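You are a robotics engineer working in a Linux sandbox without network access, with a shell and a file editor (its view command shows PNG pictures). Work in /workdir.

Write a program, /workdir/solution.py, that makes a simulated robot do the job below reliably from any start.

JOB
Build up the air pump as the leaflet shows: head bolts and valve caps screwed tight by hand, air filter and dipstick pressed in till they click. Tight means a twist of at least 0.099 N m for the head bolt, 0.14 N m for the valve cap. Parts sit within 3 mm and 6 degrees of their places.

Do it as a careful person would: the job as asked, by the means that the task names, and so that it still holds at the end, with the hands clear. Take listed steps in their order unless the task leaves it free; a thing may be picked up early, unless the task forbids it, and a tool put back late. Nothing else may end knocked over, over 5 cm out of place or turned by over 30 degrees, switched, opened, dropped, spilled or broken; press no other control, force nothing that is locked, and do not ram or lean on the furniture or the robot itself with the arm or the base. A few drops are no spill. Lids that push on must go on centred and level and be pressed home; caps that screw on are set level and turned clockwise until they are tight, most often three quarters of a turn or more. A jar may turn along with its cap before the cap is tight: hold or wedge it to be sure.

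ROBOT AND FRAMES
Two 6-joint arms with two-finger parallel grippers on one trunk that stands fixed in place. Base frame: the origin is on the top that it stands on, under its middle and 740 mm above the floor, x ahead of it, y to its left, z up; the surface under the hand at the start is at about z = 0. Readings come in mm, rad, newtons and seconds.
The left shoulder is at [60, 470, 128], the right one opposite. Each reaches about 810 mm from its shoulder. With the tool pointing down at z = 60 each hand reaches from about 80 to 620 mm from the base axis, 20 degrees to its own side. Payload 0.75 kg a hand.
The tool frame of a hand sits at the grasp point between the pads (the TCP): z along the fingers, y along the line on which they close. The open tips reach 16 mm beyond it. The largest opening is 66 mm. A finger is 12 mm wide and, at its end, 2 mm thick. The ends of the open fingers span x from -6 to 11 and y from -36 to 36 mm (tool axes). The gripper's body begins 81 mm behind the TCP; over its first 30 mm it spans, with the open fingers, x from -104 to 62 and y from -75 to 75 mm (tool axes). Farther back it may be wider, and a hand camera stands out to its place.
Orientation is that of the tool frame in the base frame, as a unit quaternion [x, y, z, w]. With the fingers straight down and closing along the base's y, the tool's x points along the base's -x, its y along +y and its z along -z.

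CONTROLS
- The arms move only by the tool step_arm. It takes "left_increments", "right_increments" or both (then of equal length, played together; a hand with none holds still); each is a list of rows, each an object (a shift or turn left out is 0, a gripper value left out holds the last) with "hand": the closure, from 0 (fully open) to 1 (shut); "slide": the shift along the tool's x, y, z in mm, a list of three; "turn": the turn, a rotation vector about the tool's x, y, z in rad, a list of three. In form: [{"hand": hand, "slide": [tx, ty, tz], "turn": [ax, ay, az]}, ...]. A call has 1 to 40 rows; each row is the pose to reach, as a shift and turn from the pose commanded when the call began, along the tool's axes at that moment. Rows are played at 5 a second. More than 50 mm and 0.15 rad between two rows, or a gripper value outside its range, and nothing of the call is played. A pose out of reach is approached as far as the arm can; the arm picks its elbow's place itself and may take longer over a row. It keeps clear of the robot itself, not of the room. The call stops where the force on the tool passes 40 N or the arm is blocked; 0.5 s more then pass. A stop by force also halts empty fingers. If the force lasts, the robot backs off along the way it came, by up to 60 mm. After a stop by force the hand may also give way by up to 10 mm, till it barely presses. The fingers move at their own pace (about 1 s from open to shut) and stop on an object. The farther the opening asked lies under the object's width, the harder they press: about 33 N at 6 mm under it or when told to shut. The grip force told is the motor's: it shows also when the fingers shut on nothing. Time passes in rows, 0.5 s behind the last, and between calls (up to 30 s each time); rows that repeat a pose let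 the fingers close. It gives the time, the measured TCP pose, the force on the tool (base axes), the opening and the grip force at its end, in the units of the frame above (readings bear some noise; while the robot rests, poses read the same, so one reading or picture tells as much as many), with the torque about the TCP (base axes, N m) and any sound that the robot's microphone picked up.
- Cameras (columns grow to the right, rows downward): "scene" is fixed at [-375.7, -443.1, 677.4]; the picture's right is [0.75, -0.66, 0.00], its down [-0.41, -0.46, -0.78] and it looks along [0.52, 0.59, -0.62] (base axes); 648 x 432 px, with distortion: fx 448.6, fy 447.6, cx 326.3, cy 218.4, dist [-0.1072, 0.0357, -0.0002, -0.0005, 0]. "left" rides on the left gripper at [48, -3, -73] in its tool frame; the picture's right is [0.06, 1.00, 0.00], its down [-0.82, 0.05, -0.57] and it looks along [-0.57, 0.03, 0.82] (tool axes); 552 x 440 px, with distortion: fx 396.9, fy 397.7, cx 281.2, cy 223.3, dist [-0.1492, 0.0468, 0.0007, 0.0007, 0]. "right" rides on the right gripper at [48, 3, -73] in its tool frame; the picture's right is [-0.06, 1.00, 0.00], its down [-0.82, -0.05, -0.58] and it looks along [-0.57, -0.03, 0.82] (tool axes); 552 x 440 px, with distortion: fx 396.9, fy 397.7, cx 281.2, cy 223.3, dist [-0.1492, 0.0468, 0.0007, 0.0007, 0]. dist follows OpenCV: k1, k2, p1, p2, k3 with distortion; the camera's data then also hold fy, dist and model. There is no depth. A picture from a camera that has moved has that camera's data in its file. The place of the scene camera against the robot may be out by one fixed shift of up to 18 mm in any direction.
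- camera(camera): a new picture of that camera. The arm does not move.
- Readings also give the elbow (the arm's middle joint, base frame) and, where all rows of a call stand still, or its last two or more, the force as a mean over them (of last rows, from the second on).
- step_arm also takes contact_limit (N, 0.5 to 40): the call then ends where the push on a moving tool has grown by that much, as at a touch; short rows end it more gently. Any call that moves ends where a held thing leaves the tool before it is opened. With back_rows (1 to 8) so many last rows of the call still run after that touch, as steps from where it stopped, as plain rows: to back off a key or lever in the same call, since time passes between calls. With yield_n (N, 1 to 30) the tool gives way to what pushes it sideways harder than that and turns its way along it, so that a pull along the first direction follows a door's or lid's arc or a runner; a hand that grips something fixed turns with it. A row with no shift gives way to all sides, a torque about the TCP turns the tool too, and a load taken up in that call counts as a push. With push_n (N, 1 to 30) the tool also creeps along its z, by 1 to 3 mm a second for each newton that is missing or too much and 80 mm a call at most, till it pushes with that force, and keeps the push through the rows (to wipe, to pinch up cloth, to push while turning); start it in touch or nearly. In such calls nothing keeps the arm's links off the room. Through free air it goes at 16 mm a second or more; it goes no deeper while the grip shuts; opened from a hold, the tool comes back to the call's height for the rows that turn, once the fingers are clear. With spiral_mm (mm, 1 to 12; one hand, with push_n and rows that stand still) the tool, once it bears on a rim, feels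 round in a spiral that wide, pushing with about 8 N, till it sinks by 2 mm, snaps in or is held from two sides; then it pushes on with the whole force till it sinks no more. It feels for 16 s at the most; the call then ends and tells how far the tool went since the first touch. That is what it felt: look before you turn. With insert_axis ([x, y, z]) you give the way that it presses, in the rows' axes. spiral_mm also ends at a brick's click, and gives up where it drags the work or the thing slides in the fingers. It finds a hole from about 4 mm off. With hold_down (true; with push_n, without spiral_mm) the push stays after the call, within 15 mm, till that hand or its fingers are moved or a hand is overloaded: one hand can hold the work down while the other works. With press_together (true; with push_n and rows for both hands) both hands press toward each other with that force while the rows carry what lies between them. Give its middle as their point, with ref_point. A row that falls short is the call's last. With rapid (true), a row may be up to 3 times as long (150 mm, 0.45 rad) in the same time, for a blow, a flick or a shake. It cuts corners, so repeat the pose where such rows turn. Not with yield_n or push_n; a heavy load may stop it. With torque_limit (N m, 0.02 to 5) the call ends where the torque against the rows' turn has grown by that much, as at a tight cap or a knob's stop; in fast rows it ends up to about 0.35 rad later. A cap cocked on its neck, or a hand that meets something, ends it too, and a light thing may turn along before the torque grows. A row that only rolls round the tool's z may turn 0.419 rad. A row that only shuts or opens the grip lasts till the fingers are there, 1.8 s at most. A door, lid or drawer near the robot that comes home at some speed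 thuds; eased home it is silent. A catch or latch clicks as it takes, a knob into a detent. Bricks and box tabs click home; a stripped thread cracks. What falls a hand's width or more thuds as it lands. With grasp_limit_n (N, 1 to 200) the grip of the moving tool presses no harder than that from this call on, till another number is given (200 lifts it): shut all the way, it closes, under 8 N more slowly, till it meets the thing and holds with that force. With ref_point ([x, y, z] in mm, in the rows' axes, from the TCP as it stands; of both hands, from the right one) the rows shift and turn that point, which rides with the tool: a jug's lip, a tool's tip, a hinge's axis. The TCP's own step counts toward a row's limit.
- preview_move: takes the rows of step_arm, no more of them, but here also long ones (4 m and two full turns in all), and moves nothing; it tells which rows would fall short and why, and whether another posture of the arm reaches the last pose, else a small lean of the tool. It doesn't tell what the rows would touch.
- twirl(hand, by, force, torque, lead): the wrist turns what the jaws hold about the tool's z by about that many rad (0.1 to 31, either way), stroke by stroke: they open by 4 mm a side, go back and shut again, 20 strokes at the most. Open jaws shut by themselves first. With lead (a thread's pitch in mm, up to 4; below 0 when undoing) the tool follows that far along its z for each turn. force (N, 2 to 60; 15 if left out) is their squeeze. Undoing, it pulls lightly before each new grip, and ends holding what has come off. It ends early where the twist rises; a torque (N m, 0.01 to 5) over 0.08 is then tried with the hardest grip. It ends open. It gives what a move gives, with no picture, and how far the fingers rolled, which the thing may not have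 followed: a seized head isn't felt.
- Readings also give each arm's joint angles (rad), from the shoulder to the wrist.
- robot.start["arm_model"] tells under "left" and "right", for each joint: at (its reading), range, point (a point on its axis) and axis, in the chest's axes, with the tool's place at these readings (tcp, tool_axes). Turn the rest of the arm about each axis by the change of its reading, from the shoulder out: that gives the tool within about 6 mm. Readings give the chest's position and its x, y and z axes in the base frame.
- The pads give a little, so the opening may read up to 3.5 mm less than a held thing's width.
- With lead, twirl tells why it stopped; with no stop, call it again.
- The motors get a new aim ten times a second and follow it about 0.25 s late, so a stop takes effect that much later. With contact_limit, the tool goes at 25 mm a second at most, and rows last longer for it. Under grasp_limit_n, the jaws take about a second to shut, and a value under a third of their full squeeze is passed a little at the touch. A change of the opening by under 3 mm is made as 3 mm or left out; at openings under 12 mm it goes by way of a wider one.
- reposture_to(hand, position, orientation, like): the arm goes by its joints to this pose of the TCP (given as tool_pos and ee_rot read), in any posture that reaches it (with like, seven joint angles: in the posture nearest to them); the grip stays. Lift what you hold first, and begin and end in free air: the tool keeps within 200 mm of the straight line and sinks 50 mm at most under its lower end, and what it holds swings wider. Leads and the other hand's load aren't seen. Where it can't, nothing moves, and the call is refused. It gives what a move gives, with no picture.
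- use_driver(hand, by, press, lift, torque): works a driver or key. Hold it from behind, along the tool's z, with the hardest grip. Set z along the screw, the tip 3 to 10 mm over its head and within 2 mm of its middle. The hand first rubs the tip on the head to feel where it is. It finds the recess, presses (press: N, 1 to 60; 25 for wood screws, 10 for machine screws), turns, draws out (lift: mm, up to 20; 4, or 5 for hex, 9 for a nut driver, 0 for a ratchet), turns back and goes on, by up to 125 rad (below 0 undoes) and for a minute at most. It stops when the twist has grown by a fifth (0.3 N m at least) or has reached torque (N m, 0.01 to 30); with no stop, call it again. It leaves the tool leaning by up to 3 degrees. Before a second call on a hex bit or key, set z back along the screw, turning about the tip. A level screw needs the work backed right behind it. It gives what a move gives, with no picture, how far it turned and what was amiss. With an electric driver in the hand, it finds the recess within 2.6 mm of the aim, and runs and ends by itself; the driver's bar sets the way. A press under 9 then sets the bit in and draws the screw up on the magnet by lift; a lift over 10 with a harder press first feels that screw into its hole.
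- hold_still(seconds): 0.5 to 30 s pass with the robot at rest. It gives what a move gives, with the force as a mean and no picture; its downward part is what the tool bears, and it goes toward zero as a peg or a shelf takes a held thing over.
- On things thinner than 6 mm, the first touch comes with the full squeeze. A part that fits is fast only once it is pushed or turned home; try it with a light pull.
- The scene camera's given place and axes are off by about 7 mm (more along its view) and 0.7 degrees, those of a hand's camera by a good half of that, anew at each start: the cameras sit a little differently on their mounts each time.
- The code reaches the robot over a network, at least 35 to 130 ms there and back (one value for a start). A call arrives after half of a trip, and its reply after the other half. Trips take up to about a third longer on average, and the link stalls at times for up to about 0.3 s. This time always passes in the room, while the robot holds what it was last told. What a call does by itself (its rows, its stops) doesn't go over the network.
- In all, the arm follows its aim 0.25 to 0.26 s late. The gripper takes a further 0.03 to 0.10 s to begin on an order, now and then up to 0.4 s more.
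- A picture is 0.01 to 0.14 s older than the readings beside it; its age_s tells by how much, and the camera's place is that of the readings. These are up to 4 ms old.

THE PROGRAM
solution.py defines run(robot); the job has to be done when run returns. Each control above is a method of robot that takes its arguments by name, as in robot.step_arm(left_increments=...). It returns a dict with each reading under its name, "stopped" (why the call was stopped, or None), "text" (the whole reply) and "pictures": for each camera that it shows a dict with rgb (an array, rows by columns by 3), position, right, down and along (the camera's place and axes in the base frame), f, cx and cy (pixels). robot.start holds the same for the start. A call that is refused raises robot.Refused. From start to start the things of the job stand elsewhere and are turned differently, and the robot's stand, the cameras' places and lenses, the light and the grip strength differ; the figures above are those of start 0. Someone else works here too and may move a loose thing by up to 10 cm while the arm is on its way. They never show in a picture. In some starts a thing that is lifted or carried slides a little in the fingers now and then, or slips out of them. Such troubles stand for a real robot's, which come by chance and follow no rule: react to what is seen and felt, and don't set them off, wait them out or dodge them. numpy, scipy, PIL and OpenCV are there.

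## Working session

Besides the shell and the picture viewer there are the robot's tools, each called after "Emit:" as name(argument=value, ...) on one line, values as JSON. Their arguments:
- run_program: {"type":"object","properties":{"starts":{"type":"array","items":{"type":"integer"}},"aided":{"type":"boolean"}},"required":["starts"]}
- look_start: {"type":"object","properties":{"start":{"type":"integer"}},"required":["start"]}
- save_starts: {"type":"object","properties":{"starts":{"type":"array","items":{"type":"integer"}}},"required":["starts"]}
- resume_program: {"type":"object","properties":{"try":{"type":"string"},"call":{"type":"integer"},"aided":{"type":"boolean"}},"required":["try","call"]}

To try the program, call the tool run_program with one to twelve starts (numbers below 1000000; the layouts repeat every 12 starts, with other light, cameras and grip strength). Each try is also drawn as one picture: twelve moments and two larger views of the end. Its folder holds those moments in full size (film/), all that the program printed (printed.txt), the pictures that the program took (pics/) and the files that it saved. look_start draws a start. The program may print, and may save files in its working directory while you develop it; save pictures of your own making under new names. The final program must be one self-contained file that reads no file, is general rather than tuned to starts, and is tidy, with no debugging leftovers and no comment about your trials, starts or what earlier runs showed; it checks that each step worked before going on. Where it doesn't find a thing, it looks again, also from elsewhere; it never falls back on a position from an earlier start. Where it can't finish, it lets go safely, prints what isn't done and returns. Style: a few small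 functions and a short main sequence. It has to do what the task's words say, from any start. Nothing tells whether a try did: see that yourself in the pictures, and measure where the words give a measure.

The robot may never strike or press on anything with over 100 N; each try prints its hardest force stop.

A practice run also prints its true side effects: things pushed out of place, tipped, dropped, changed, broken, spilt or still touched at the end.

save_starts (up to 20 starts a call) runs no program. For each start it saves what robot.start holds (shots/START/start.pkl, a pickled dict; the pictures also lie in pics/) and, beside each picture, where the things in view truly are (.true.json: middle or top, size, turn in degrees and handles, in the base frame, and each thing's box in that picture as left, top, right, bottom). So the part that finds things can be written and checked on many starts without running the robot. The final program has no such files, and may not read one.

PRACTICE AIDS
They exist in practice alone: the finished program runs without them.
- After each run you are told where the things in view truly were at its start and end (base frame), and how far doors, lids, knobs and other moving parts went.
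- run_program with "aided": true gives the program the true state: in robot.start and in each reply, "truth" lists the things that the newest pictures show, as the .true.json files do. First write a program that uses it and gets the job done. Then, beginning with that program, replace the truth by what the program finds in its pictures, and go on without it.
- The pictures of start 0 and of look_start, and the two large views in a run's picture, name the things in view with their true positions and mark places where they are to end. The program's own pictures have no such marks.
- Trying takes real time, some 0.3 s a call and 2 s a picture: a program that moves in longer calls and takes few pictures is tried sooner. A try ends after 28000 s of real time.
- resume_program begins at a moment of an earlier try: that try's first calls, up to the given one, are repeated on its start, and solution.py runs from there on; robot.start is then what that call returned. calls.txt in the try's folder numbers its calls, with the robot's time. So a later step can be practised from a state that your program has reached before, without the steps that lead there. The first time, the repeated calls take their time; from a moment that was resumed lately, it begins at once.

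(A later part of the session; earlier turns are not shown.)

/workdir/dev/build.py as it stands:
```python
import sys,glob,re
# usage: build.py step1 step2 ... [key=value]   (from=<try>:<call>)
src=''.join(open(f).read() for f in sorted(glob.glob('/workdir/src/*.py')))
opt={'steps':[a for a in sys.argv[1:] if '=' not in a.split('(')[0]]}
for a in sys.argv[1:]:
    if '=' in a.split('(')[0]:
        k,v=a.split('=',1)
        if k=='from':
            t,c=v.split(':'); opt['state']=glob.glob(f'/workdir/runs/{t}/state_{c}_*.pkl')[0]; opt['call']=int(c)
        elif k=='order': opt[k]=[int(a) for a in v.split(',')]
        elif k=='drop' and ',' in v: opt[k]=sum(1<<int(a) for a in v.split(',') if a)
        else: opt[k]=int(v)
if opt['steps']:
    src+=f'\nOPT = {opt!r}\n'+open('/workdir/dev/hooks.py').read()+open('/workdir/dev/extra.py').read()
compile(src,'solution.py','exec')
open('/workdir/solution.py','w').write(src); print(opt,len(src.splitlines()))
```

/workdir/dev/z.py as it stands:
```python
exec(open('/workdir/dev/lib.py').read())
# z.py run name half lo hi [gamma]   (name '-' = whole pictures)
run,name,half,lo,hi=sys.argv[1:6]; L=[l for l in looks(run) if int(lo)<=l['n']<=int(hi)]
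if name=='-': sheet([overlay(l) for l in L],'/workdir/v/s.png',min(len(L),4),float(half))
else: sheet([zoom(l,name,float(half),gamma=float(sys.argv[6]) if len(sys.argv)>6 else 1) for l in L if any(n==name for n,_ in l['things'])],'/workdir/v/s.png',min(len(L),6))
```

Emit:
run_program(starts=[0,1,2,3,4,5,6,7,8,9,10,11], aided=true)

```text
start 0: the program ran to its end; ended at 1861 s after 1158 calls; force stops 0; side effects: none; picture: runs/041_start0/film.png
truly, at the start (base frame, mm): piston middle [0.0, 104.0, 17.0], turned -96.0 degrees; piston pin middle [25.0, -100.0, 21.0], turned 1.0 degrees; cylinder barrel middle [24.0, 270.0, 28.0], turned -77.0 degrees; cylinder head middle [148.0, 226.0, 14.0], turned -98.0 degrees; brass valve middle [27.0, -173.0, 7.0], turned -67.0 degrees; valve spring middle [75.0, -56.0, 8.0], turned -68.0 degrees; brass valve middle [103.0, -141.0, 7.0], turned -115.0 degrees; valve spring middle [48.0, -248.0, 8.0], turned -115.0 degrees; head bolt middle [210.0, -131.0, 57.0], turned -90.0 degrees; head bolt middle [210.0, -167.0, 57.0], turned -90.0 degrees; head bolt middle [210.0, -203.0, 57.0], turned -90.0 degrees; head bolt middle [210.0, -239.0, 57.0], turned -90.0 degrees; valve cap middle [244.0, -33.0, 11.0], turned -55.0 degrees; valve cap middle [120.0, -198.0, 11.0], turned -68.0 degrees; air filter middle [220.0, 336.0, 50.0], turned -90.0 degrees; dipstick middle [220.0, 274.0, 26.0], turned -90.0 degrees
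truly, at the end (base frame, mm): piston middle [0.0, 86.0, 17.0], turned -103.0 degrees; piston pin middle [25.0, -100.0, 21.0], turned 1.0 degrees; cylinder barrel middle [0.0, 158.0, 29.0], turned -104.0 degrees; cylinder head middle [147.0, 226.0, 14.0], turned -98.0 degrees; brass valve middle [27.0, -173.0, 7.0], turned -67.0 degrees; valve spring middle [75.0, -56.0, 8.0], turned -68.0 degrees; brass valve middle [103.0, -141.0, 7.0], turned -115.0 degrees; valve spring middle [48.0, -248.0, 8.0], turned -115.0 degrees; head bolt middle [210.0, -131.0, 57.0], turned -90.0 degrees; head bolt middle [210.0, -167.0, 57.0], turned -90.0 degrees; head bolt middle [210.0, -203.0, 57.0], turned -90.0 degrees; head bolt middle [210.0, -239.0, 57.0], turned -90.0 degrees; valve cap middle [244.0, -33.0, 11.0], turned -55.0 degrees; valve cap middle [120.0, -198.0, 11.0], turned -68.0 degrees; air filter middle [220.0, 336.0, 50.0], turned -90.0 degrees; dipstick middle [190.0, 250.0, 9.0], turned 175.0 degrees
[154] fit_dipstick: the dipstick was dropped on purpose
[256] fit_dipstick: the fingers do not get to the dipstick
[276] fit_dipstick: the dipstick is not where it was
[373] fit_dipstick: the dipstick is not where it was
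[724] fit_dipstick: the fingers missed the dipstick
[754] fit_dipstick: the dipstick is not where it was
[857] fit_dipstick: the fingers do not get to the dipstick
[888] fit_dipstick: the dipstick is not where it was
[888] FAILED fit_dipstick
[992] fit_barrel: the barrel was dropped on purpose
[1072] fit_barrel: no hand has room to take the barrel
[1086] fit_barrel: no hand has room to take the barrel
[1100] fit_barrel: no hand has room to take the barrel
[1114] fit_barrel: no hand has room to take the barrel
[1128] fit_barrel: no hand has room to take the barrel
[1142] fit_barrel: no hand has room to take the barrel
[1156] fit_barrel: no hand has room to take the barrel
[1158] Not done: fit_barrel, fit_head, fit_valve, fit_spring

start 1: the program ran to its end; ended at 1799 s after 1301 calls; force stops 0; side effects: none; picture: runs/041_start1/film.png
truly, at the start (base frame, mm): piston middle [42.0, 112.0, 17.0], turned -60.0 degrees; piston pin middle [25.0, -100.0, 21.0], turned 1.0 degrees; cylinder barrel middle [12.0, 293.0, 28.0], turned -80.0 degrees; cylinder head middle [134.0, 206.0, 14.0], turned -96.0 degrees; brass valve middle [138.0, -248.0, 7.0], turned -97.0 degrees; valve spring middle [145.0, -107.0, 8.0], turned -125.0 degrees; brass valve middle [-7.0, -262.0, 7.0], turned -84.0 degrees; valve spring middle [-9.0, -183.0, 8.0], turned -92.0 degrees; head bolt middle [210.0, -131.0, 57.0], turned -90.0 degrees; head bolt middle [210.0, -167.0, 57.0], turned -90.0 degrees; head bolt middle [210.0, -203.0, 57.0], turned -90.0 degrees; head bolt middle [210.0, -239.0, 57.0], turned -90.0 degrees; valve cap middle [98.0, -99.0, 11.0], turned -107.0 degrees; valve cap middle [245.0, -46.0, 11.0], turned -88.0 degrees; air filter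 middle [220.0, 336.0, 50.0], turned -90.0 degrees; dipstick middle [220.0, 274.0, 26.0], turned -90.0 degrees
truly, at the end (base frame, mm): piston middle [42.0, 112.0, 17.0], turned -60.0 degrees; piston pin middle [25.0, -100.0, 21.0], turned 1.0 degrees; cylinder barrel middle [155.0, 50.0, 86.0], turned -90.0 degrees; cylinder head middle [155.0, 50.0, 122.0], turned -90.0 degrees; brass valve middle [163.0, -91.0, 8.0], turned 29.0 degrees; valve spring middle [89.0, -214.0, 8.0], turned 50.0 degrees; brass valve middle [155.0, 98.0, 120.0], turned -115.0 degrees; valve spring middle [155.0, 98.0, 135.0], turned -121.0 degrees; head bolt middle [210.0, -131.0, 57.0], turned -90.0 degrees; head bolt middle [210.0, -167.0, 57.0], turned -90.0 degrees; head bolt middle [210.0, -203.0, 57.0], turned -90.0 degrees; head bolt middle [210.0, -239.0, 57.0], turned -90.0 degrees; valve cap middle [98.0, -99.0, 11.0], turned -107.0 degrees; valve cap middle [245.0, -46.0, 11.0], turned -88.0 degrees; air filter middle [220.0, 336.0, 50.0], turned -90.0 degrees; dipstick middle [108.0, 50.0, 34.0], turned 73.0 degrees
[154] fit_dipstick: the dipstick was dropped on purpose
[405] fit_barrel: the barrel was dropped on purpose
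[667] fit_head: the head was dropped on purpose
[843] fit_valve: the valve was dropped on purpose
[1164] fit_spring: the valve spring was dropped on purpose
[1301] The pump is built up.

start 2: the program ran to its end; ended at 1594 s after 1191 calls; force stops 0; side effects: none; picture: runs/041_start2/film.png
truly, at the start (base frame, mm): piston middle [-1.0, 138.0, 17.0], turned -125.0 degrees; piston pin middle [25.0, -100.0, 21.0], turned 1.0 degrees; cylinder barrel middle [15.0, 258.0, 28.0], turned -60.0 degrees; cylinder head middle [123.0, 240.0, 14.0], turned -83.0 degrees; brass valve middle [-12.0, -78.0, 7.0], turned -104.0 degrees; valve spring middle [16.0, -180.0, 8.0], turned -72.0 degrees; brass valve middle [94.0, -87.0, 7.0], turned -104.0 degrees; valve spring middle [-29.0, -154.0, 8.0], turned -87.0 degrees; head bolt middle [210.0, -131.0, 57.0], turned -90.0 degrees; head bolt middle [210.0, -167.0, 57.0], turned -90.0 degrees; head bolt middle [210.0, -203.0, 57.0], turned -90.0 degrees; head bolt middle [210.0, -239.0, 57.0], turned -90.0 degrees; valve cap middle [164.0, -50.0, 11.0], turned -107.0 degrees; valve cap middle [141.0, -201.0, 11.0], turned -111.0 degrees; air filter middle [220.0, 336.0, 50.0], turned -90.0 degrees; dipstick middle [220.0, 274.0, 26.0], turned -90.0 degrees
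truly, at the end (base frame, mm): piston middle [-1.0, 138.0, 17.0], turned -125.0 degrees; piston pin middle [25.0, -100.0, 21.0], turned 1.0 degrees; cylinder barrel middle [155.0, 50.0, 86.0], turned 90.0 degrees; cylinder head middle [155.0, 50.0, 122.0], turned 90.0 degrees; brass valve middle [155.0, 98.0, 120.0], turned -11.0 degrees; valve spring middle [155.0, 99.0, 135.0], turned -87.0 degrees; brass valve middle [110.0, -171.0, 8.0], turned -178.0 degrees; valve spring middle [-9.0, -101.0, 7.0], turned 164.0 degrees; head bolt middle [210.0, -131.0, 57.0], turned -90.0 degrees; head bolt middle [210.0, -167.0, 57.0], turned -90.0 degrees; head bolt middle [210.0, -203.0, 57.0], turned -90.0 degrees; head bolt middle [210.0, -239.0, 57.0], turned -90.0 degrees; valve cap middle [164.0, -50.0, 11.0], turned -107.0 degrees; valve cap middle [141.0, -201.0, 11.0], turned -111.0 degrees; air filter middle [220.0, 336.0, 50.0], turned -90.0 degrees; dipstick middle [108.0, 50.0, 34.0], turned -101.0 degrees
[154] fit_dipstick: the dipstick was dropped on purpose
[409] fit_barrel: the barrel was dropped on purpose
[686] fit_head: the head was dropped on purpose
[859] fit_valve: the valve was dropped on purpose
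[1040] fit_spring: the valve spring was dropped on purpose
[1191] The pump is built up.

start 3: the program ran to its end; ended at 1657 s after 1300 calls; force stops 0; side effects: none; picture: runs/041_start3/film.png
truly, at the start (base frame, mm): piston middle [12.0, 99.0, 17.0], turned -102.0 degrees; piston pin middle [25.0, -100.0, 21.0], turned 1.0 degrees; cylinder barrel middle [12.0, 280.0, 28.0], turned -105.0 degrees; cylinder head middle [133.0, 206.0, 14.0], turned -83.0 degrees; brass valve middle [-15.0, -128.0, 7.0], turned -74.0 degrees; valve spring middle [25.0, -186.0, 8.0], turned -105.0 degrees; brass valve middle [126.0, -284.0, 7.0], turned -114.0 degrees; valve spring middle [92.0, -97.0, 8.0], turned -107.0 degrees; head bolt middle [210.0, -131.0, 57.0], turned -90.0 degrees; head bolt middle [210.0, -167.0, 57.0], turned -90.0 degrees; head bolt middle [210.0, -203.0, 57.0], turned -90.0 degrees; head bolt middle [210.0, -239.0, 57.0], turned -90.0 degrees; valve cap middle [246.0, -27.0, 11.0], turned -97.0 degrees; valve cap middle [156.0, -151.0, 11.0], turned -87.0 degrees; air filter middle [220.0, 336.0, 50.0], turned -90.0 degrees; dipstick middle [220.0, 274.0, 26.0], turned -90.0 degrees
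truly, at the end (base frame, mm): piston middle [12.0, 99.0, 17.0], turned -102.0 degrees; piston pin middle [25.0, -100.0, 21.0], turned 1.0 degrees; cylinder barrel middle [155.0, 50.0, 86.0], turned -90.0 degrees; cylinder head middle [154.0, 51.0, 122.0], turned -90.0 degrees; brass valve middle [58.0, 13.0, 7.0], turned -43.0 degrees; valve spring middle [154.0, 98.0, 135.0], turned -103.0 degrees; brass valve middle [155.0, 99.0, 120.0], turned -88.0 degrees; valve spring middle [110.0, -78.0, 7.0], turned 146.0 degrees; head bolt middle [210.0, -131.0, 57.0], turned -90.0 degrees; head bolt middle [210.0, -167.0, 57.0], turned -90.0 degrees; head bolt middle [210.0, -203.0, 57.0], turned -90.0 degrees; head bolt middle [210.0, -239.0, 57.0], turned -90.0 degrees; valve cap middle [246.0, -27.0, 11.0], turned -97.0 degrees; valve cap middle [156.0, -151.0, 11.0], turned -87.0 degrees; air filter middle [220.0, 336.0, 50.0], turned -90.0 degrees; dipstick middle [108.0, 50.0, 34.0], turned -77.0 degrees
[154] fit_dipstick: the dipstick was dropped on purpose
[304] fit_dipstick: the dipstick lay awkwardly
[493] fit_barrel: the barrel was dropped on purpose
[819] fit_head: the head was dropped on purpose
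[991] fit_valve: the valve was dropped on purpose
[1161] fit_spring: the valve spring was dropped on purpose
[1300] The pump is built up.

start 4: the program ran to its end; ended at 2602 s after 1523 calls; force stops 0; side effects: none; picture: runs/041_start4/film.png
truly, at the start (base frame, mm): piston middle [13.0, 221.0, 17.0], turned -71.0 degrees; piston pin middle [25.0, -100.0, 21.0], turned 1.0 degrees; cylinder barrel middle [25.0, 309.0, 28.0], turned -107.0 degrees; cylinder head middle [109.0, 264.0, 14.0], turned -91.0 degrees; brass valve middle [-17.0, -173.0, 7.0], turned -64.0 degrees; valve spring middle [-36.0, -74.0, 8.0], turned -71.0 degrees; brass valve middle [127.0, -260.0, 7.0], turned -71.0 degrees; valve spring middle [31.0, -226.0, 8.0], turned -65.0 degrees; head bolt middle [210.0, -131.0, 57.0], turned -90.0 degrees; head bolt middle [210.0, -167.0, 57.0], turned -90.0 degrees; head bolt middle [210.0, -203.0, 57.0], turned -90.0 degrees; head bolt middle [210.0, -239.0, 57.0], turned -90.0 degrees; valve cap middle [203.0, -52.0, 11.0], turned -75.0 degrees; valve cap middle [147.0, -129.0, 11.0], turned -100.0 degrees; air filter middle [220.0, 336.0, 50.0], turned -90.0 degrees; dipstick middle [220.0, 274.0, 26.0], turned -90.0 degrees
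truly, at the end (base frame, mm): piston middle [1.0, 195.0, 17.0], turned -84.0 degrees; piston pin middle [25.0, -100.0, 21.0], turned 1.0 degrees; cylinder barrel middle [155.0, 50.0, 86.0], turned -90.0 degrees; cylinder head middle [155.0, 50.0, 122.0], turned -90.0 degrees; brass valve middle [156.0, 98.0, 120.0], turned -83.0 degrees; valve spring middle [-36.0, -74.0, 8.0], turned -71.0 degrees; brass valve middle [183.0, -20.0, 7.0], turned -80.0 degrees; valve spring middle [64.0, -226.0, 8.0], turned 67.0 degrees; head bolt middle [210.0, -131.0, 57.0], turned -90.0 degrees; head bolt middle [210.0, -167.0, 57.0], turned -90.0 degrees; head bolt middle [210.0, -203.0, 57.0], turned -90.0 degrees; head bolt middle [210.0, -239.0, 57.0], turned -90.0 degrees; valve cap middle [203.0, -52.0, 11.0], turned -75.0 degrees; valve cap middle [147.0, -129.0, 11.0], turned -100.0 degrees; air filter middle [220.0, 336.0, 50.0], turned -90.0 degrees; dipstick middle [108.0, 50.0, 34.0], turned 165.0 degrees
[154] fit_dipstick: the dipstick was dropped on purpose
[402] fit_barrel: the barrel was dropped on purpose
[621] fit_barrel: not found: barrel
[839] fit_barrel: not found: barrel
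[1128] fit_head: the head was dropped on purpose
[1301] fit_valve: the valve was dropped on purpose
[1472] fit_spring: the valve spring was dropped on purpose
out of dev time

start 5: the program ran to its end; ended at 1978 s after 1553 calls; force stops 0; side effects: none; picture: runs/041_start5/film.png
truly, at the start (base frame, mm): piston middle [35.0, 173.0, 17.0], turned -91.0 degrees; piston pin middle [25.0, -100.0, 21.0], turned 1.0 degrees; cylinder barrel middle [12.0, 263.0, 28.0], turned -75.0 degrees; cylinder head middle [118.0, 221.0, 14.0], turned -95.0 degrees; brass valve middle [-49.0, -113.0, 7.0], turned -124.0 degrees; valve spring middle [27.0, -192.0, 8.0], turned -75.0 degrees; brass valve middle [104.0, -244.0, 7.0], turned -72.0 degrees; valve spring middle [137.0, -281.0, 8.0], turned -103.0 degrees; head bolt middle [210.0, -131.0, 57.0], turned -90.0 degrees; head bolt middle [210.0, -167.0, 57.0], turned -90.0 degrees; head bolt middle [210.0, -203.0, 57.0], turned -90.0 degrees; head bolt middle [210.0, -239.0, 57.0], turned -90.0 degrees; valve cap middle [255.0, -46.0, 11.0], turned -115.0 degrees; valve cap middle [152.0, -86.0, 11.0], turned -98.0 degrees; air filter middle [220.0, 336.0, 50.0], turned -90.0 degrees; dipstick middle [220.0, 274.0, 26.0], turned -90.0 degrees
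truly, at the end (base frame, mm): piston middle [35.0, 173.0, 17.0], turned -91.0 degrees; piston pin middle [25.0, -100.0, 21.0], turned 1.0 degrees; cylinder barrel middle [155.0, 50.0, 86.0], turned -90.0 degrees; cylinder head middle [155.0, 51.0, 122.0], turned -90.0 degrees; brass valve middle [45.0, -261.0, 7.0], turned 115.0 degrees; valve spring middle [132.0, -144.0, 7.0], turned 22.0 degrees; brass valve middle [155.0, 98.0, 120.0], turned -134.0 degrees; valve spring middle [154.0, 99.0, 135.0], turned -104.0 degrees; head bolt middle [210.0, -131.0, 57.0], turned -90.0 degrees; head bolt middle [210.0, -167.0, 57.0], turned -90.0 degrees; head bolt middle [210.0, -203.0, 57.0], turned -90.0 degrees; head bolt middle [210.0, -239.0, 57.0], turned -90.0 degrees; valve cap middle [255.0, -46.0, 11.0], turned -115.0 degrees; valve cap middle [152.0, -86.0, 11.0], turned -98.0 degrees; air filter middle [220.0, 336.0, 50.0], turned -90.0 degrees; dipstick middle [108.0, 50.0, 34.0], turned -155.0 degrees
[155] fit_dipstick: the dipstick was dropped on purpose
[299] fit_dipstick: the dipstick lay awkwardly
[484] fit_barrel: the barrel was dropped on purpose
[679] fit_head: the head was dropped on purpose
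[852] fit_valve: the valve was dropped on purpose
[1184] fit_valve: the valve lay awkwardly
[1416] fit_spring: the valve spring was dropped on purpose
[1553] The pump is built up.

start 6: the program ran to its end; ended at 1491 s after 1139 calls; force stops 0; side effects: none; picture: runs/041_start6/film.png
truly, at the start (base frame, mm): piston middle [25.0, 89.0, 17.0], turned -109.0 degrees; piston pin middle [25.0, -100.0, 21.0], turned 1.0 degrees; cylinder head middle [146.0, 224.0, 14.0], turned -96.0 degrees; brass valve middle [55.0, -139.0, 7.0], turned -101.0 degrees; valve spring middle [69.0, -100.0, 8.0], turned -118.0 degrees; brass valve middle [131.0, -248.0, 7.0], turned -123.0 degrees; valve spring middle [-39.0, -188.0, 8.0], turned -107.0 degrees; head bolt middle [210.0, -131.0, 57.0], turned -90.0 degrees; head bolt middle [210.0, -167.0, 57.0], turned -90.0 degrees; head bolt middle [210.0, -203.0, 57.0], turned -90.0 degrees; head bolt middle [210.0, -239.0, 57.0], turned -90.0 degrees; valve cap middle [112.0, -103.0, 11.0], turned -95.0 degrees; valve cap middle [107.0, -192.0, 11.0], turned -102.0 degrees; air filter middle [220.0, 336.0, 50.0], turned -90.0 degrees; dipstick middle [220.0, 274.0, 26.0], turned -90.0 degrees; leaflet middle [387.0, 4.0, 133.0], turned -98.0 degrees
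truly, at the end (base frame, mm): piston middle [27.0, 85.0, 17.0], turned -105.0 degrees; piston pin middle [25.0, -100.0, 21.0], turned 1.0 degrees; cylinder barrel middle [155.0, 50.0, 86.0], turned 90.0 degrees; cylinder head middle [155.0, 50.0, 122.0], turned -91.0 degrees; brass valve middle [67.0, -126.0, 7.0], turned 37.0 degrees; valve spring middle [33.0, -49.0, 7.0], turned -160.0 degrees; brass valve middle [156.0, 98.0, 120.0], turned -118.0 degrees; valve spring middle [156.0, 99.0, 135.0], turned -144.0 degrees; head bolt middle [210.0, -131.0, 57.0], turned -90.0 degrees; head bolt middle [210.0, -167.0, 57.0], turned -90.0 degrees; head bolt middle [210.0, -203.0, 57.0], turned -90.0 degrees; head bolt middle [210.0, -239.0, 57.0], turned -90.0 degrees; valve cap middle [113.0, -103.0, 11.0], turned -94.0 degrees; valve cap middle [107.0, -192.0, 11.0], turned -102.0 degrees; air filter middle [220.0, 336.0, 50.0], turned -90.0 degrees; dipstick middle [108.0, 50.0, 34.0], turned 44.0 degrees
[155] fit_dipstick: the dipstick was dropped on purpose
[445] fit_barrel: the barrel was dropped on purpose
[645] fit_head: the head was dropped on purpose
[821] fit_valve: the valve was dropped on purpose
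[994] fit_spring: the valve spring was dropped on purpose
[1139] The pump is built up.

start 7: the program ran to its end; ended at 1526 s after 746 calls; force stops 0; side effects: none; picture: runs/041_start7/film.png
truly, at the start (base frame, mm): piston middle [35.0, 137.0, 17.0], turned -90.0 degrees; piston pin middle [25.0, -100.0, 21.0], turned 1.0 degrees; cylinder barrel middle [18.0, 247.0, 28.0], turned -91.0 degrees; cylinder head middle [148.0, 238.0, 14.0], turned -94.0 degrees; brass valve middle [8.0, -162.0, 7.0], turned -101.0 degrees; valve spring middle [32.0, -210.0, 8.0], turned -92.0 degrees; brass valve middle [108.0, -304.0, 7.0], turned -124.0 degrees; valve spring middle [-12.0, -234.0, 8.0], turned -93.0 degrees; head bolt middle [210.0, -131.0, 57.0], turned -90.0 degrees; head bolt middle [210.0, -167.0, 57.0], turned -90.0 degrees; head bolt middle [210.0, -203.0, 57.0], turned -90.0 degrees; head bolt middle [210.0, -239.0, 57.0], turned -90.0 degrees; valve cap middle [154.0, -67.0, 11.0], turned -52.0 degrees; valve cap middle [139.0, -161.0, 11.0], turned -78.0 degrees; air filter middle [220.0, 336.0, 50.0], turned -90.0 degrees; dipstick middle [220.0, 274.0, 26.0], turned -90.0 degrees
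truly, at the end (base frame, mm): piston middle [35.0, 137.0, 17.0], turned -90.0 degrees; piston pin middle [25.0, -100.0, 21.0], turned 1.0 degrees; cylinder barrel middle [155.0, 50.0, 86.0], turned -90.0 degrees; cylinder head middle [148.0, 238.0, 14.0], turned -94.0 degrees; brass valve middle [8.0, -162.0, 7.0], turned -101.0 degrees; valve spring middle [32.0, -210.0, 8.0], turned -92.0 degrees; brass valve middle [108.0, -304.0, 7.0], turned -124.0 degrees; valve spring middle [-12.0, -234.0, 8.0], turned -93.0 degrees; head bolt middle [210.0, -131.0, 57.0], turned -90.0 degrees; head bolt middle [210.0, -167.0, 57.0], turned -90.0 degrees; head bolt middle [210.0, -203.0, 57.0], turned -90.0 degrees; head bolt middle [210.0, -239.0, 57.0], turned -90.0 degrees; valve cap middle [154.0, -67.0, 11.0], turned -52.0 degrees; valve cap middle [139.0, -161.0, 11.0], turned -78.0 degrees; air filter middle [220.0, 336.0, 50.0], turned -90.0 degrees; dipstick middle [192.0, 248.0, 9.0], turned -174.0 degrees
[153] fit_dipstick: the dipstick was dropped on purpose
[249] fit_dipstick: the fingers do not get to the dipstick
[292] fit_dipstick: the fingers do not get to the dipstick
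[340] fit_dipstick: the fingers do not get to the dipstick
[372] fit_dipstick: no hand has room to take the dipstick
[396] fit_dipstick: no hand has room to take the dipstick
[420] fit_dipstick: no hand has room to take the dipstick
[444] fit_dipstick: no hand has room to take the dipstick
[444] FAILED fit_dipstick
[481] fit_barrel: the barrel was dropped on purpose
[646] fit_head: no hand has room to take the head
[660] fit_head: no hand has room to take the head
[674] fit_head: no hand has room to take the head
[688] fit_head: no hand has room to take the head
[702] fit_head: no hand has room to take the head
[716] fit_head: no hand has room to take the head
[730] fit_head: no hand has room to take the head
[744] fit_head: no hand has room to take the head
[746] Not done: fit_head, fit_valve, fit_spring

start 8: the program ran to its end; ended at 1412 s after 1135 calls; force stops 0; side effects: none; picture: runs/041_start8/film.png
truly, at the start (base frame, mm): piston middle [43.0, 136.0, 17.0], turned -105.0 degrees; piston pin middle [25.0, -100.0, 21.0], turned 1.0 degrees; cylinder barrel middle [42.0, 276.0, 28.0], turned -84.0 degrees; cylinder head middle [137.0, 233.0, 14.0], turned -94.0 degrees; brass valve middle [-37.0, -109.0, 7.0], turned -93.0 degrees; valve spring middle [88.0, -169.0, 8.0], turned -88.0 degrees; brass valve middle [8.0, -152.0, 7.0], turned -118.0 degrees; valve spring middle [45.0, -237.0, 8.0], turned -61.0 degrees; head bolt middle [210.0, -131.0, 57.0], turned -90.0 degrees; head bolt middle [210.0, -167.0, 57.0], turned -90.0 degrees; head bolt middle [210.0, -203.0, 57.0], turned -90.0 degrees; head bolt middle [210.0, -239.0, 57.0], turned -90.0 degrees; valve cap middle [123.0, -127.0, 11.0], turned -74.0 degrees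; valve cap middle [116.0, -221.0, 11.0], turned -91.0 degrees; air filter middle [220.0, 336.0, 50.0], turned -90.0 degrees; dipstick middle [220.0, 274.0, 26.0], turned -90.0 degrees
truly, at the end (base frame, mm): piston middle [43.0, 136.0, 17.0], turned -105.0 degrees; piston pin middle [25.0, -100.0, 21.0], turned 1.0 degrees; cylinder barrel middle [155.0, 50.0, 86.0], turned -90.0 degrees; cylinder head middle [155.0, 50.0, 122.0], turned -90.0 degrees; brass valve middle [155.0, 98.0, 120.0], turned -112.0 degrees; valve spring middle [80.0, -262.0, 8.0], turned -86.0 degrees; brass valve middle [104.0, -246.0, 8.0], turned -51.0 degrees; valve spring middle [156.0, 99.0, 135.0], turned -90.0 degrees; head bolt middle [210.0, -131.0, 57.0], turned -90.0 degrees; head bolt middle [210.0, -167.0, 57.0], turned -90.0 degrees; head bolt middle [210.0, -203.0, 57.0], turned -90.0 degrees; head bolt middle [210.0, -239.0, 57.0], turned -90.0 degrees; valve cap middle [124.0, -127.0, 11.0], turned -73.0 degrees; valve cap middle [116.0, -221.0, 11.0], turned -91.0 degrees; air filter middle [220.0, 336.0, 50.0], turned -90.0 degrees; dipstick middle [108.0, 50.0, 34.0], turned -76.0 degrees
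[155] fit_dipstick: the dipstick was dropped on purpose
[446] fit_barrel: the barrel was dropped on purpose
[646] fit_head: the head was dropped on purpose
[828] fit_valve: the valve was dropped on purpose
[995] fit_spring: the valve spring was dropped on purpose
[1135] The pump is built up.

start 9: the program ran to its end; ended at 1400 s after 1197 calls; force stops 0; side effects: none; picture: runs/041_start9/film.png
truly, at the start (base frame, mm): piston middle [17.0, 156.0, 17.0], turned -62.0 degrees; piston pin middle [25.0, -100.0, 21.0], turned 1.0 degrees; cylinder barrel middle [33.0, 245.0, 28.0], turned -95.0 degrees; cylinder head middle [123.0, 259.0, 14.0], turned -85.0 degrees; brass valve middle [103.0, -210.0, 7.0], turned -86.0 degrees; valve spring middle [83.0, -144.0, 8.0], turned -106.0 degrees; brass valve middle [123.0, -302.0, 7.0], turned -87.0 degrees; valve spring middle [17.0, -227.0, 8.0], turned -83.0 degrees; head bolt middle [210.0, -131.0, 57.0], turned -90.0 degrees; head bolt middle [210.0, -167.0, 57.0], turned -90.0 degrees; head bolt middle [210.0, -203.0, 57.0], turned -90.0 degrees; head bolt middle [210.0, -239.0, 57.0], turned -90.0 degrees; valve cap middle [168.0, -50.0, 11.0], turned -102.0 degrees; valve cap middle [75.0, -84.0, 11.0], turned -106.0 degrees; air filter middle [220.0, 336.0, 50.0], turned -90.0 degrees; dipstick middle [220.0, 274.0, 26.0], turned -90.0 degrees
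truly, at the end (base frame, mm): piston middle [17.0, 156.0, 17.0], turned -62.0 degrees; piston pin middle [25.0, -100.0, 21.0], turned 1.0 degrees; cylinder barrel middle [155.0, 50.0, 86.0], turned -90.0 degrees; cylinder head middle [155.0, 50.0, 122.0], turned -90.0 degrees; brass valve middle [155.0, 98.0, 120.0], turned -89.0 degrees; valve spring middle [84.0, -156.0, 7.0], turned 164.0 degrees; brass valve middle [45.0, -359.0, 7.0], turned 36.0 degrees; valve spring middle [156.0, 98.0, 135.0], turned -116.0 degrees; head bolt middle [210.0, -131.0, 57.0], turned -90.0 degrees; head bolt middle [210.0, -167.0, 57.0], turned -90.0 degrees; head bolt middle [210.0, -203.0, 57.0], turned -90.0 degrees; head bolt middle [210.0, -239.0, 57.0], turned -90.0 degrees; valve cap middle [168.0, -50.0, 11.0], turned -102.0 degrees; valve cap middle [75.0, -84.0, 11.0], turned -106.0 degrees; air filter middle [220.0, 336.0, 50.0], turned -90.0 degrees; dipstick middle [108.0, 50.0, 34.0], turned 76.0 degrees
[156] fit_dipstick: the dipstick was dropped on purpose
[412] fit_barrel: the barrel was dropped on purpose
[605] fit_head: the head was dropped on purpose
[788] fit_valve: the valve was dropped on purpose
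[1055] fit_spring: the valve spring was dropped on purpose
[1197] The pump is built up.

start 10: the program ran to its end; ended at 1846 s after 1357 calls; force stops 0; side effects: none; picture: runs/041_start10/film.png
truly, at the start (base frame, mm): piston middle [17.0, 200.0, 17.0], turned -59.0 degrees; piston pin middle [25.0, -100.0, 21.0], turned 1.0 degrees; cylinder barrel middle [12.0, 298.0, 28.0], turned -59.0 degrees; cylinder head middle [123.0, 209.0, 14.0], turned -96.0 degrees; brass valve middle [62.0, -54.0, 7.0], turned -82.0 degrees; brass valve middle [134.0, -251.0, 7.0], turned -102.0 degrees; valve spring middle [34.0, -253.0, 8.0], turned -94.0 degrees; head bolt middle [210.0, -131.0, 57.0], turned -90.0 degrees; head bolt middle [210.0, -167.0, 57.0], turned -90.0 degrees; head bolt middle [210.0, -203.0, 57.0], turned -90.0 degrees; head bolt middle [210.0, -239.0, 57.0], turned -90.0 degrees; valve cap middle [91.0, -112.0, 11.0], turned -90.0 degrees; valve cap middle [144.0, -117.0, 11.0], turned -68.0 degrees; air filter middle [220.0, 336.0, 50.0], turned -90.0 degrees; dipstick middle [220.0, 274.0, 26.0], turned -90.0 degrees; leaflet middle [426.0, 76.0, 133.0], turned -89.0 degrees
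truly, at the end (base frame, mm): piston middle [17.0, 200.0, 17.0], turned -59.0 degrees; piston pin middle [25.0, -100.0, 21.0], turned 1.0 degrees; cylinder barrel middle [155.0, 50.0, 86.0], turned -90.0 degrees; cylinder head middle [155.0, 50.0, 122.0], turned -91.0 degrees; valve spring middle [52.0, 5.0, 7.0], turned -173.0 degrees; brass valve middle [156.0, -146.0, 7.0], turned 111.0 degrees; valve spring middle [155.0, 99.0, 135.0], turned -111.0 degrees; head bolt middle [210.0, -131.0, 57.0], turned -90.0 degrees; head bolt middle [210.0, -167.0, 57.0], turned -90.0 degrees; head bolt middle [210.0, -203.0, 57.0], turned -90.0 degrees; head bolt middle [210.0, -239.0, 57.0], turned -90.0 degrees; valve cap middle [91.0, -112.0, 11.0], turned -90.0 degrees; valve cap middle [144.0, -116.0, 11.0], turned -67.0 degrees; air filter middle [220.0, 336.0, 50.0], turned -90.0 degrees; dipstick middle [108.0, 50.0, 34.0], turned -65.0 degrees; silicone spray can middle [543.0, 495.0, 100.0], turned -84.0 degrees
[154] fit_dipstick: the dipstick was dropped on purpose
[296] fit_dipstick: the dipstick lay awkwardly
[482] fit_barrel: the barrel was dropped on purpose
[876] fit_head: the head was dropped on purpose
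[1044] fit_valve: the valve was dropped on purpose
[1214] fit_spring: the valve spring was dropped on purpose
[1357] The pump is built up.

start 11: the program ran to its end; ended at 1781 s after 1490 calls; force stops 0; side effects: none; picture: runs/041_start11/film.png
truly, at the start (base frame, mm): piston middle [24.0, 106.0, 17.0], turned -114.0 degrees; piston pin middle [25.0, -200.0, 21.0], turned 1.0 degrees; cylinder barrel middle [125.0, 235.0, 28.0], turned -61.0 degrees; cylinder head middle [132.0, 112.0, 14.0], turned -98.0 degrees; brass valve middle [-6.0, -265.0, 7.0], turned -57.0 degrees; valve spring middle [-51.0, -257.0, 8.0], turned -102.0 degrees; brass valve middle [56.0, -235.0, 7.0], turned -114.0 degrees; valve spring middle [12.0, -342.0, 8.0], turned -73.0 degrees; head bolt middle [210.0, -231.0, 57.0], turned -90.0 degrees; head bolt middle [210.0, -267.0, 57.0], turned -90.0 degrees; head bolt middle [210.0, -303.0, 57.0], turned -90.0 degrees; head bolt middle [210.0, -339.0, 57.0], turned -90.0 degrees; valve cap middle [119.0, -204.0, 11.0], turned -81.0 degrees; valve cap middle [145.0, -288.0, 11.0], turned -89.0 degrees; air filter middle [220.0, 236.0, 50.0], turned -90.0 degrees; dipstick middle [220.0, 174.0, 26.0], turned -90.0 degrees
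truly, at the end (base frame, mm): piston middle [23.0, 106.0, 17.0], turned -114.0 degrees; piston pin middle [25.0, -200.0, 21.0], turned 1.0 degrees; cylinder barrel middle [155.0, -50.0, 86.0], turned -90.0 degrees; cylinder head middle [155.0, -51.0, 122.0], turned -90.0 degrees; brass valve middle [155.0, -3.0, 120.0], turned -122.0 degrees; valve spring middle [155.0, -3.0, 135.0], turned 46.0 degrees; brass valve middle [-14.0, -56.0, 8.0], turned 125.0 degrees; valve spring middle [74.0, -260.0, 8.0], turned -103.0 degrees; head bolt middle [210.0, -231.0, 57.0], turned -90.0 degrees; head bolt middle [210.0, -267.0, 57.0], turned -90.0 degrees; head bolt middle [210.0, -303.0, 57.0], turned -90.0 degrees; head bolt middle [210.0, -339.0, 57.0], turned -90.0 degrees; valve cap middle [119.0, -204.0, 11.0], turned -81.0 degrees; valve cap middle [145.0, -288.0, 11.0], turned -89.0 degrees; air filter middle [220.0, 236.0, 50.0], turned -90.0 degrees; dipstick middle [108.0, -50.0, 34.0], turned 1.0 degrees
[154] fit_dipstick: the dipstick was dropped on purpose
[525] fit_barrel: the barrel was dropped on purpose
[722] fit_head: the head was dropped on purpose
[901] fit_valve: the valve was dropped on purpose
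[1080] fit_spring: the fingers do not get to the valve spring
[1119] fit_spring: the valve spring was dropped on purpose
[1351] fit_spring: the valve spring lay awkwardly
[1490] The pump is built up.
```

```bash
cd /workdir; grep "PRINT\|EXAMINE\|TRUTH\|CHOICE" runs/041_start7/log.txt | awk -F'[][]' '$2>=153 && $2<=345' | cut -c1-150;  awk -F'[][]' '$2>=236 && $2<=250' runs/041_start7/log.txt | grep -v "track loose [^d]" | cut -c1-160; python3 dev/z.py 041_start7 - 0.8 213 243
```

```text
[153] PRINT fit_dipstick: the dipstick was dropped on purpose
[226] EXAMINE dipstick True [188.30 253.22  10.11] tilt 90 toward -85
[226] TRUTH dipstick [([189.0, 250.0, 10.0], -174.0, 90, [0.0, 19.0])]
[230] NOCHOICE left 144
[232] NOCHOICE right 144
[232] NOCHOICE left 1008
[232] NOCHOICE right 1008
[232] NOCHOICE left 3744
[232] NOCHOICE right 3744
[232] NOCHOICE left 1008
[232] NOCHOICE right 1008
[238] CHOICE left ['1.8/65/0', '15.0/65/0', '13.7/-97/0', '15.0/-97/0', '0.2/172/40', '4.1/-8/35']
[249] PRINT fit_dipstick: the fingers do not get to the dipstick
[264] NOCHOICE left 144
[266] NOCHOICE right 144
[266] NOCHOICE left 1008
[266] NOCHOICE right 1008
[271] NOCHOICE left 3744
[271] NOCHOICE right 3744
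[271] NOCHOICE left 1008
[271] NOCHOICE right 1008
[280] CHOICE left ['2.7/-115/0', '15.0/-115/0', '10.5/82/0', '15.0/82/0', '0.2/172/40', '4.1/-8/35']
[292] PRINT fit_dipstick: the fingers do not get to the dipstick
[312] NOCHOICE left 144
[314] NOCHOICE right 144
[314] NOCHOICE left 1008
[314] NOCHOICE right 1008
[319] NOCHOICE left 3744
[319] NOCHOICE right 3744
[319] NOCHOICE left 1008
[319] NOCHOICE right 1008
[328] CHOICE left ['3.4/-113/0', '15.0/-113/0', '10.2/82/0', '15.0/82/0', '0.2/172/40', '4.1/-8/35']
[340] PRINT fit_dipstick: the fingers do not get to the dipstick
[238] CHOICE left ['1.8/65/0', '15.0/65/0', '13.7/-97/0', '15.0/-97/0', '0.2/172/40', '4.1/-8/35']
[240] l 13 tcp [ 42.14 191.48  78.28] z [0.12 0.21] yaw 5 lag [-3.35 -2.10 -2.13] F [-1.00  4.00 -0.00] M -0.02 w 65.6 0.1
[241]   track loose dipstick 0.46 moved [ 0.04 -0.14  0.05] at [186.36 273.61  10.11] r[89.93  4.16  4.16]
[243] l 3 tcp [ 38.26 187.52  45.59] z [0.27 0.14] yaw 5 lag [0.59 2.00 0.54] F [ 1.00 -1.00  2.00] M 0.02 w 65.6 0.2
[244]   track loose dipstick 0.45 moved [0.22 0.00 0.18] at [186.39 273.61  10.12] r[89.93  4.16  4.16]
[245] l 2 tcp [ 37.85 188.01  44.41] z [0.27 0.27] yaw 5 lag [0.79 1.50 1.54] F [1.00 1.00 1.00] M 0.02 w 21.1 0.0
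[246] l 3 tcp [ 37.76 188.10  36.50] z [0.33 0.06] yaw 5 lag [ 0.75  0.58 -1.39] F [-1.00 -1.00  3.00] M 0.01 w 21.1 0.1
[247] l 3 tcp [ 38.83 188.41  30.68] z [ 0.50 -0.14] yaw 6 lag [ 0.36  0.90 -1.71] F [-1.00  1.00  8.00] M 0.05 w 21.3 1.2
[248] l 3 tcp [ 38.87 187.83  30.44] z [ 0.18 -0.52] yaw 6 lag [ 0.36  1.84 -5.20] F [-2.00  2.00 19.00] M 0.05 w 21.6 1.6
[249] l 1 tcp [ 39.06 187.51  31.06] z [ 0.06 -0.54] yaw 6 lag [-0.20  0.30 -0.60] F [-0.00  1.00 -2.00] M 0.00 w 21.1 0.0
[249] PRINT fit_dipstick: the fingers do not get to the dipstick
[250] r 1 tcp [  75.29 -453.32  258.19] z [-0.26  1.68] yaw 31 lag [1.10 1.30 0.90] F [2.00 1.00 2.00] M -0.02 w 65.9 0.1
```

View /workdir/v/s.png

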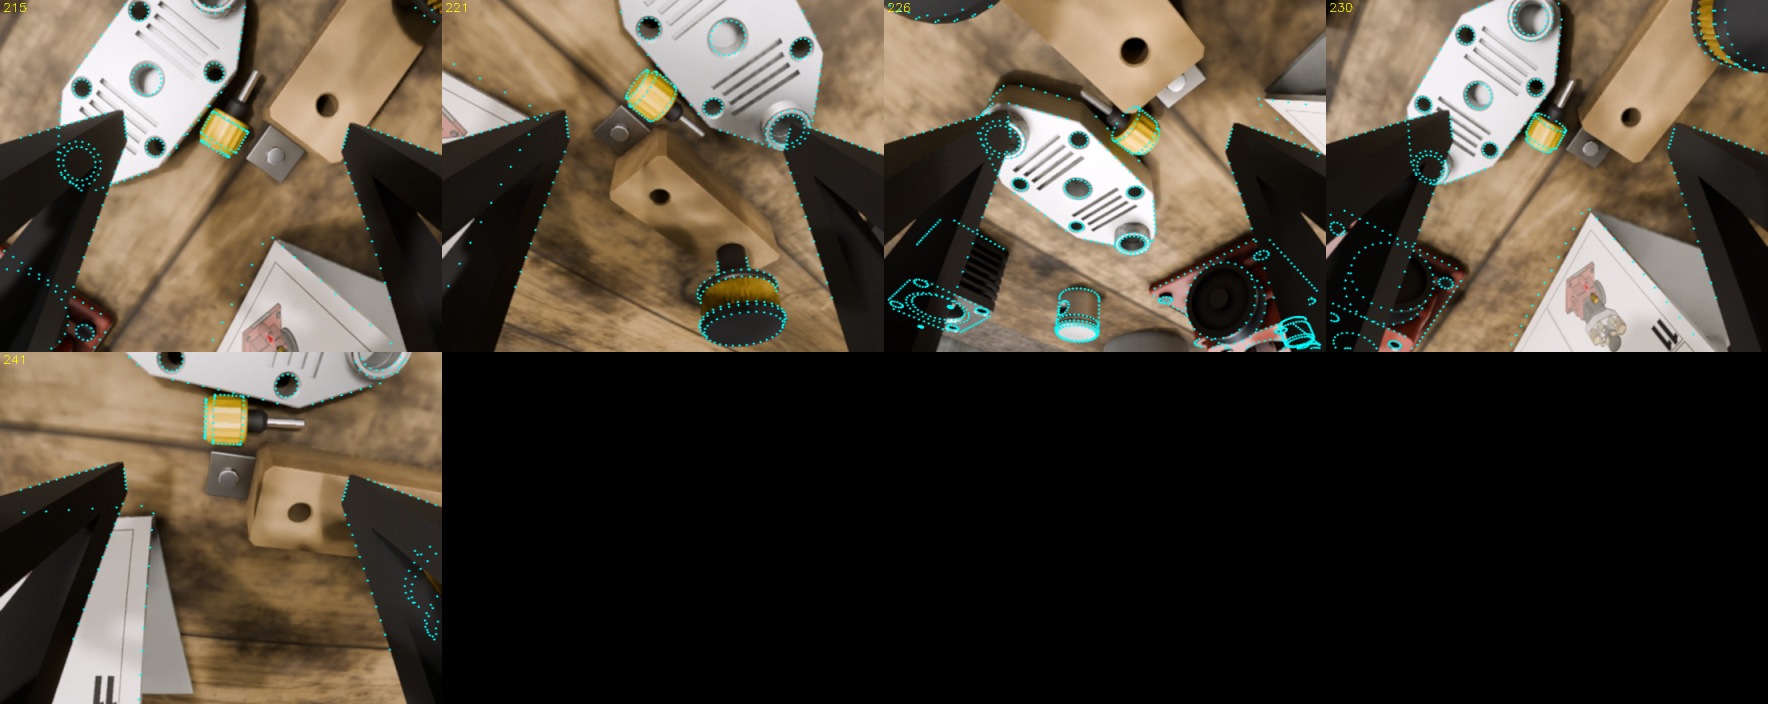

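```bash
cd /workdir; grep "PRINT\|EXAMINE\|TRUTH\|CHOICE\|CAND" runs/041_start4/log.txt | awk -F'[][]' '$2>=400 && $2<=1100' | cut -c1-170;  awk -F'[][]' '$2>=1058 && $2<=1082' runs/041_start11/log.txt | grep -v "track loose [^v]" | cut -c1-160
```

```text
[401] PRINT dev drop barrel [ 30.09 274.93 108.91]
[402] PRINT fit_barrel: the barrel was dropped on purpose
[461] CAND barrel 0.39@13,259,55
[513] CAND barrel 0.43@13,260,56
[568] CAND barrel 0.68@11,258,-0
[621] CAND barrel 0.38@12,258,55 0.27@333,-79,56
[621] PRINT fit_barrel: not found: barrel
[679] CAND barrel 0.40@15,259,55
[731] CAND barrel 0.55@12,259,-0
[786] CAND barrel 0.69@12,258,0
[839] CAND barrel 0.63@12,259,0
[839] PRINT fit_barrel: not found: barrel
[897] CAND barrel 0.41@12,259,55
[949] CAND barrel 0.45@13,260,56
[1004] CAND barrel 0.67@12,259,0 0.41@11,277,8
[1019] EXAMINE barrel True [ 11.80 258.48  25.14] tilt 0 toward 68
[1019] TRUTH barrel [([10.0, 260.0, 28.0], -88.0, 0, [0.0, 56.0])]
[1032] CHOICE left ['15.0/15/0', '15.0/15/0', '15.0/-13/0', '15.0/-13/0']
[1096] TRUTH barrel [([155.0, 50.0, 86.0], -90.0, 0, [58.0, 114.0])]
[1058] preview right hand would fall short: row 7, 8, 9 (row 7: the arm would meet the robot's body; short by 81.0 mm and 0.0 rad; no c
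[1059] preview right hand would fall short: row 7, 8, 9 (row 7: the arm would meet the robot's body; short by 80.0 mm and 0.0 rad; no c
[1060] preview right hand would fall short: row 7, 8, 9 (row 7: the arm would meet the robot's body; short by 81.0 mm and 0.0 rad; no c
[1061] preview right hand would fall short: row 8, 9, 10 (row 8: the arm would meet the robot's body; short by 80.0 mm and 0.0 rad; no 
[1062] preview right hand would fall short: row 8, 9, 10 (row 8: the arm would meet the robot's body; short by 82.0 mm and 0.0 rad; no 
[1063] preview right hand would fall short: row 8, 9, 10 (row 8: the arm would meet the robot's body; short by 81.0 mm and 0.0 rad; no 
[1064] preview right hand would fall short: row 9, 10, 11 (row 9: the arm would meet the robot's body; short by 80.0 mm and 0.0 rad; no
[1065] preview right hand would fall short: row 9, 10, 11 (row 9: the arm would meet the robot's body; short by 67.0 mm and 0.0 rad; no
[1066] preview right hand would fall short: row 9, 10, 11 (row 9: the arm would meet the robot's body; short by 81.0 mm and 0.0 rad; no
[1070] CHOICE right ['15.0/-3/10', '15.0/-3/10', '13.0/-3/10', '15.0/-3/10']
[1072] r 3 tcp [-146.69 -280.86   78.69] z [ 2.58 -9.13] yaw 105 lag [ 0.96 -1.03 -0.23] F [-1.00 -0.00  2.00] M 0.05 w 65.8 0.1
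[1073]   track loose valve spring 0.84 moved [0.10 0.26 0.01] at [  18.34 -342.98   -0.01] r[-0.00  0.00 -0.00]
[1075] r 3 tcp [-144.84 -287.45   49.15] z [ 2.30 -9.55] yaw 105 lag [ 0.48  0.34 -0.33] F [-1.00  0.00  2.00] M 0.03 w 65.8 0.0
[1076]   track loose valve spring 0.86 moved [ 0.09 -0.29 -0.13] at [  18.33 -343.00   -0.01] r[-0.00  0.00 -0.00]
[1077] r 2 tcp [-144.72 -287.88   48.65] z [ 2.29 -9.71] yaw 105 lag [0.28 1.04 0.27] F [-0.00 -0.00  2.00] M 0.03 w 26.9 0.0
[1078] r 3 tcp [-144.96 -286.49   39.32] z [ 2.39 -9.71] yaw 105 lag [ 0.13 -1.02 -0.63] F [-0.00 -0.00  2.00] M -0.00 w 26.9 0.0
[1079] r 3 tcp [-145.17 -286.91   33.99] z [ 2.38 -9.88] yaw 105 lag [ 0.50 -0.77 -1.53] F [-0.00  0.00  2.00] M -0.00 w 26.9 0.1
[1080] TEXT step_arm {} 
[1080] r 3 tcp [-144.88 -287.41   32.98] z [ 2.39 -9.88] yaw 105 lag [0.00 0.00 0.00] F [-1.00 -0.00  3.00] M 0.03 w 26.9 0.1
[1080] PRINT fit_spring: the fingers do not get to the valve spring
[1081] r 1 tcp [-144.78 -287.51   32.88] z [ 2.39 -9.88] yaw 105 lag [-0.10  0.10  0.10] F [0.00 0.00 2.00] M 0.04 w 26.9 0.1
[1082] l 1 tcp [ 66.55 450.35 259.23] z [-0.41 -0.58] yaw -30 lag [ 1.70 -0.60  0.70] F [ 1.00 -1.00  2.00] M 0.03 w 65.9 0.0
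```

```bash
cd /workdir; python3 dev/build.py all clock=6000
```

```text
{'steps': ['all'], 'clock': 6000} 1869
```

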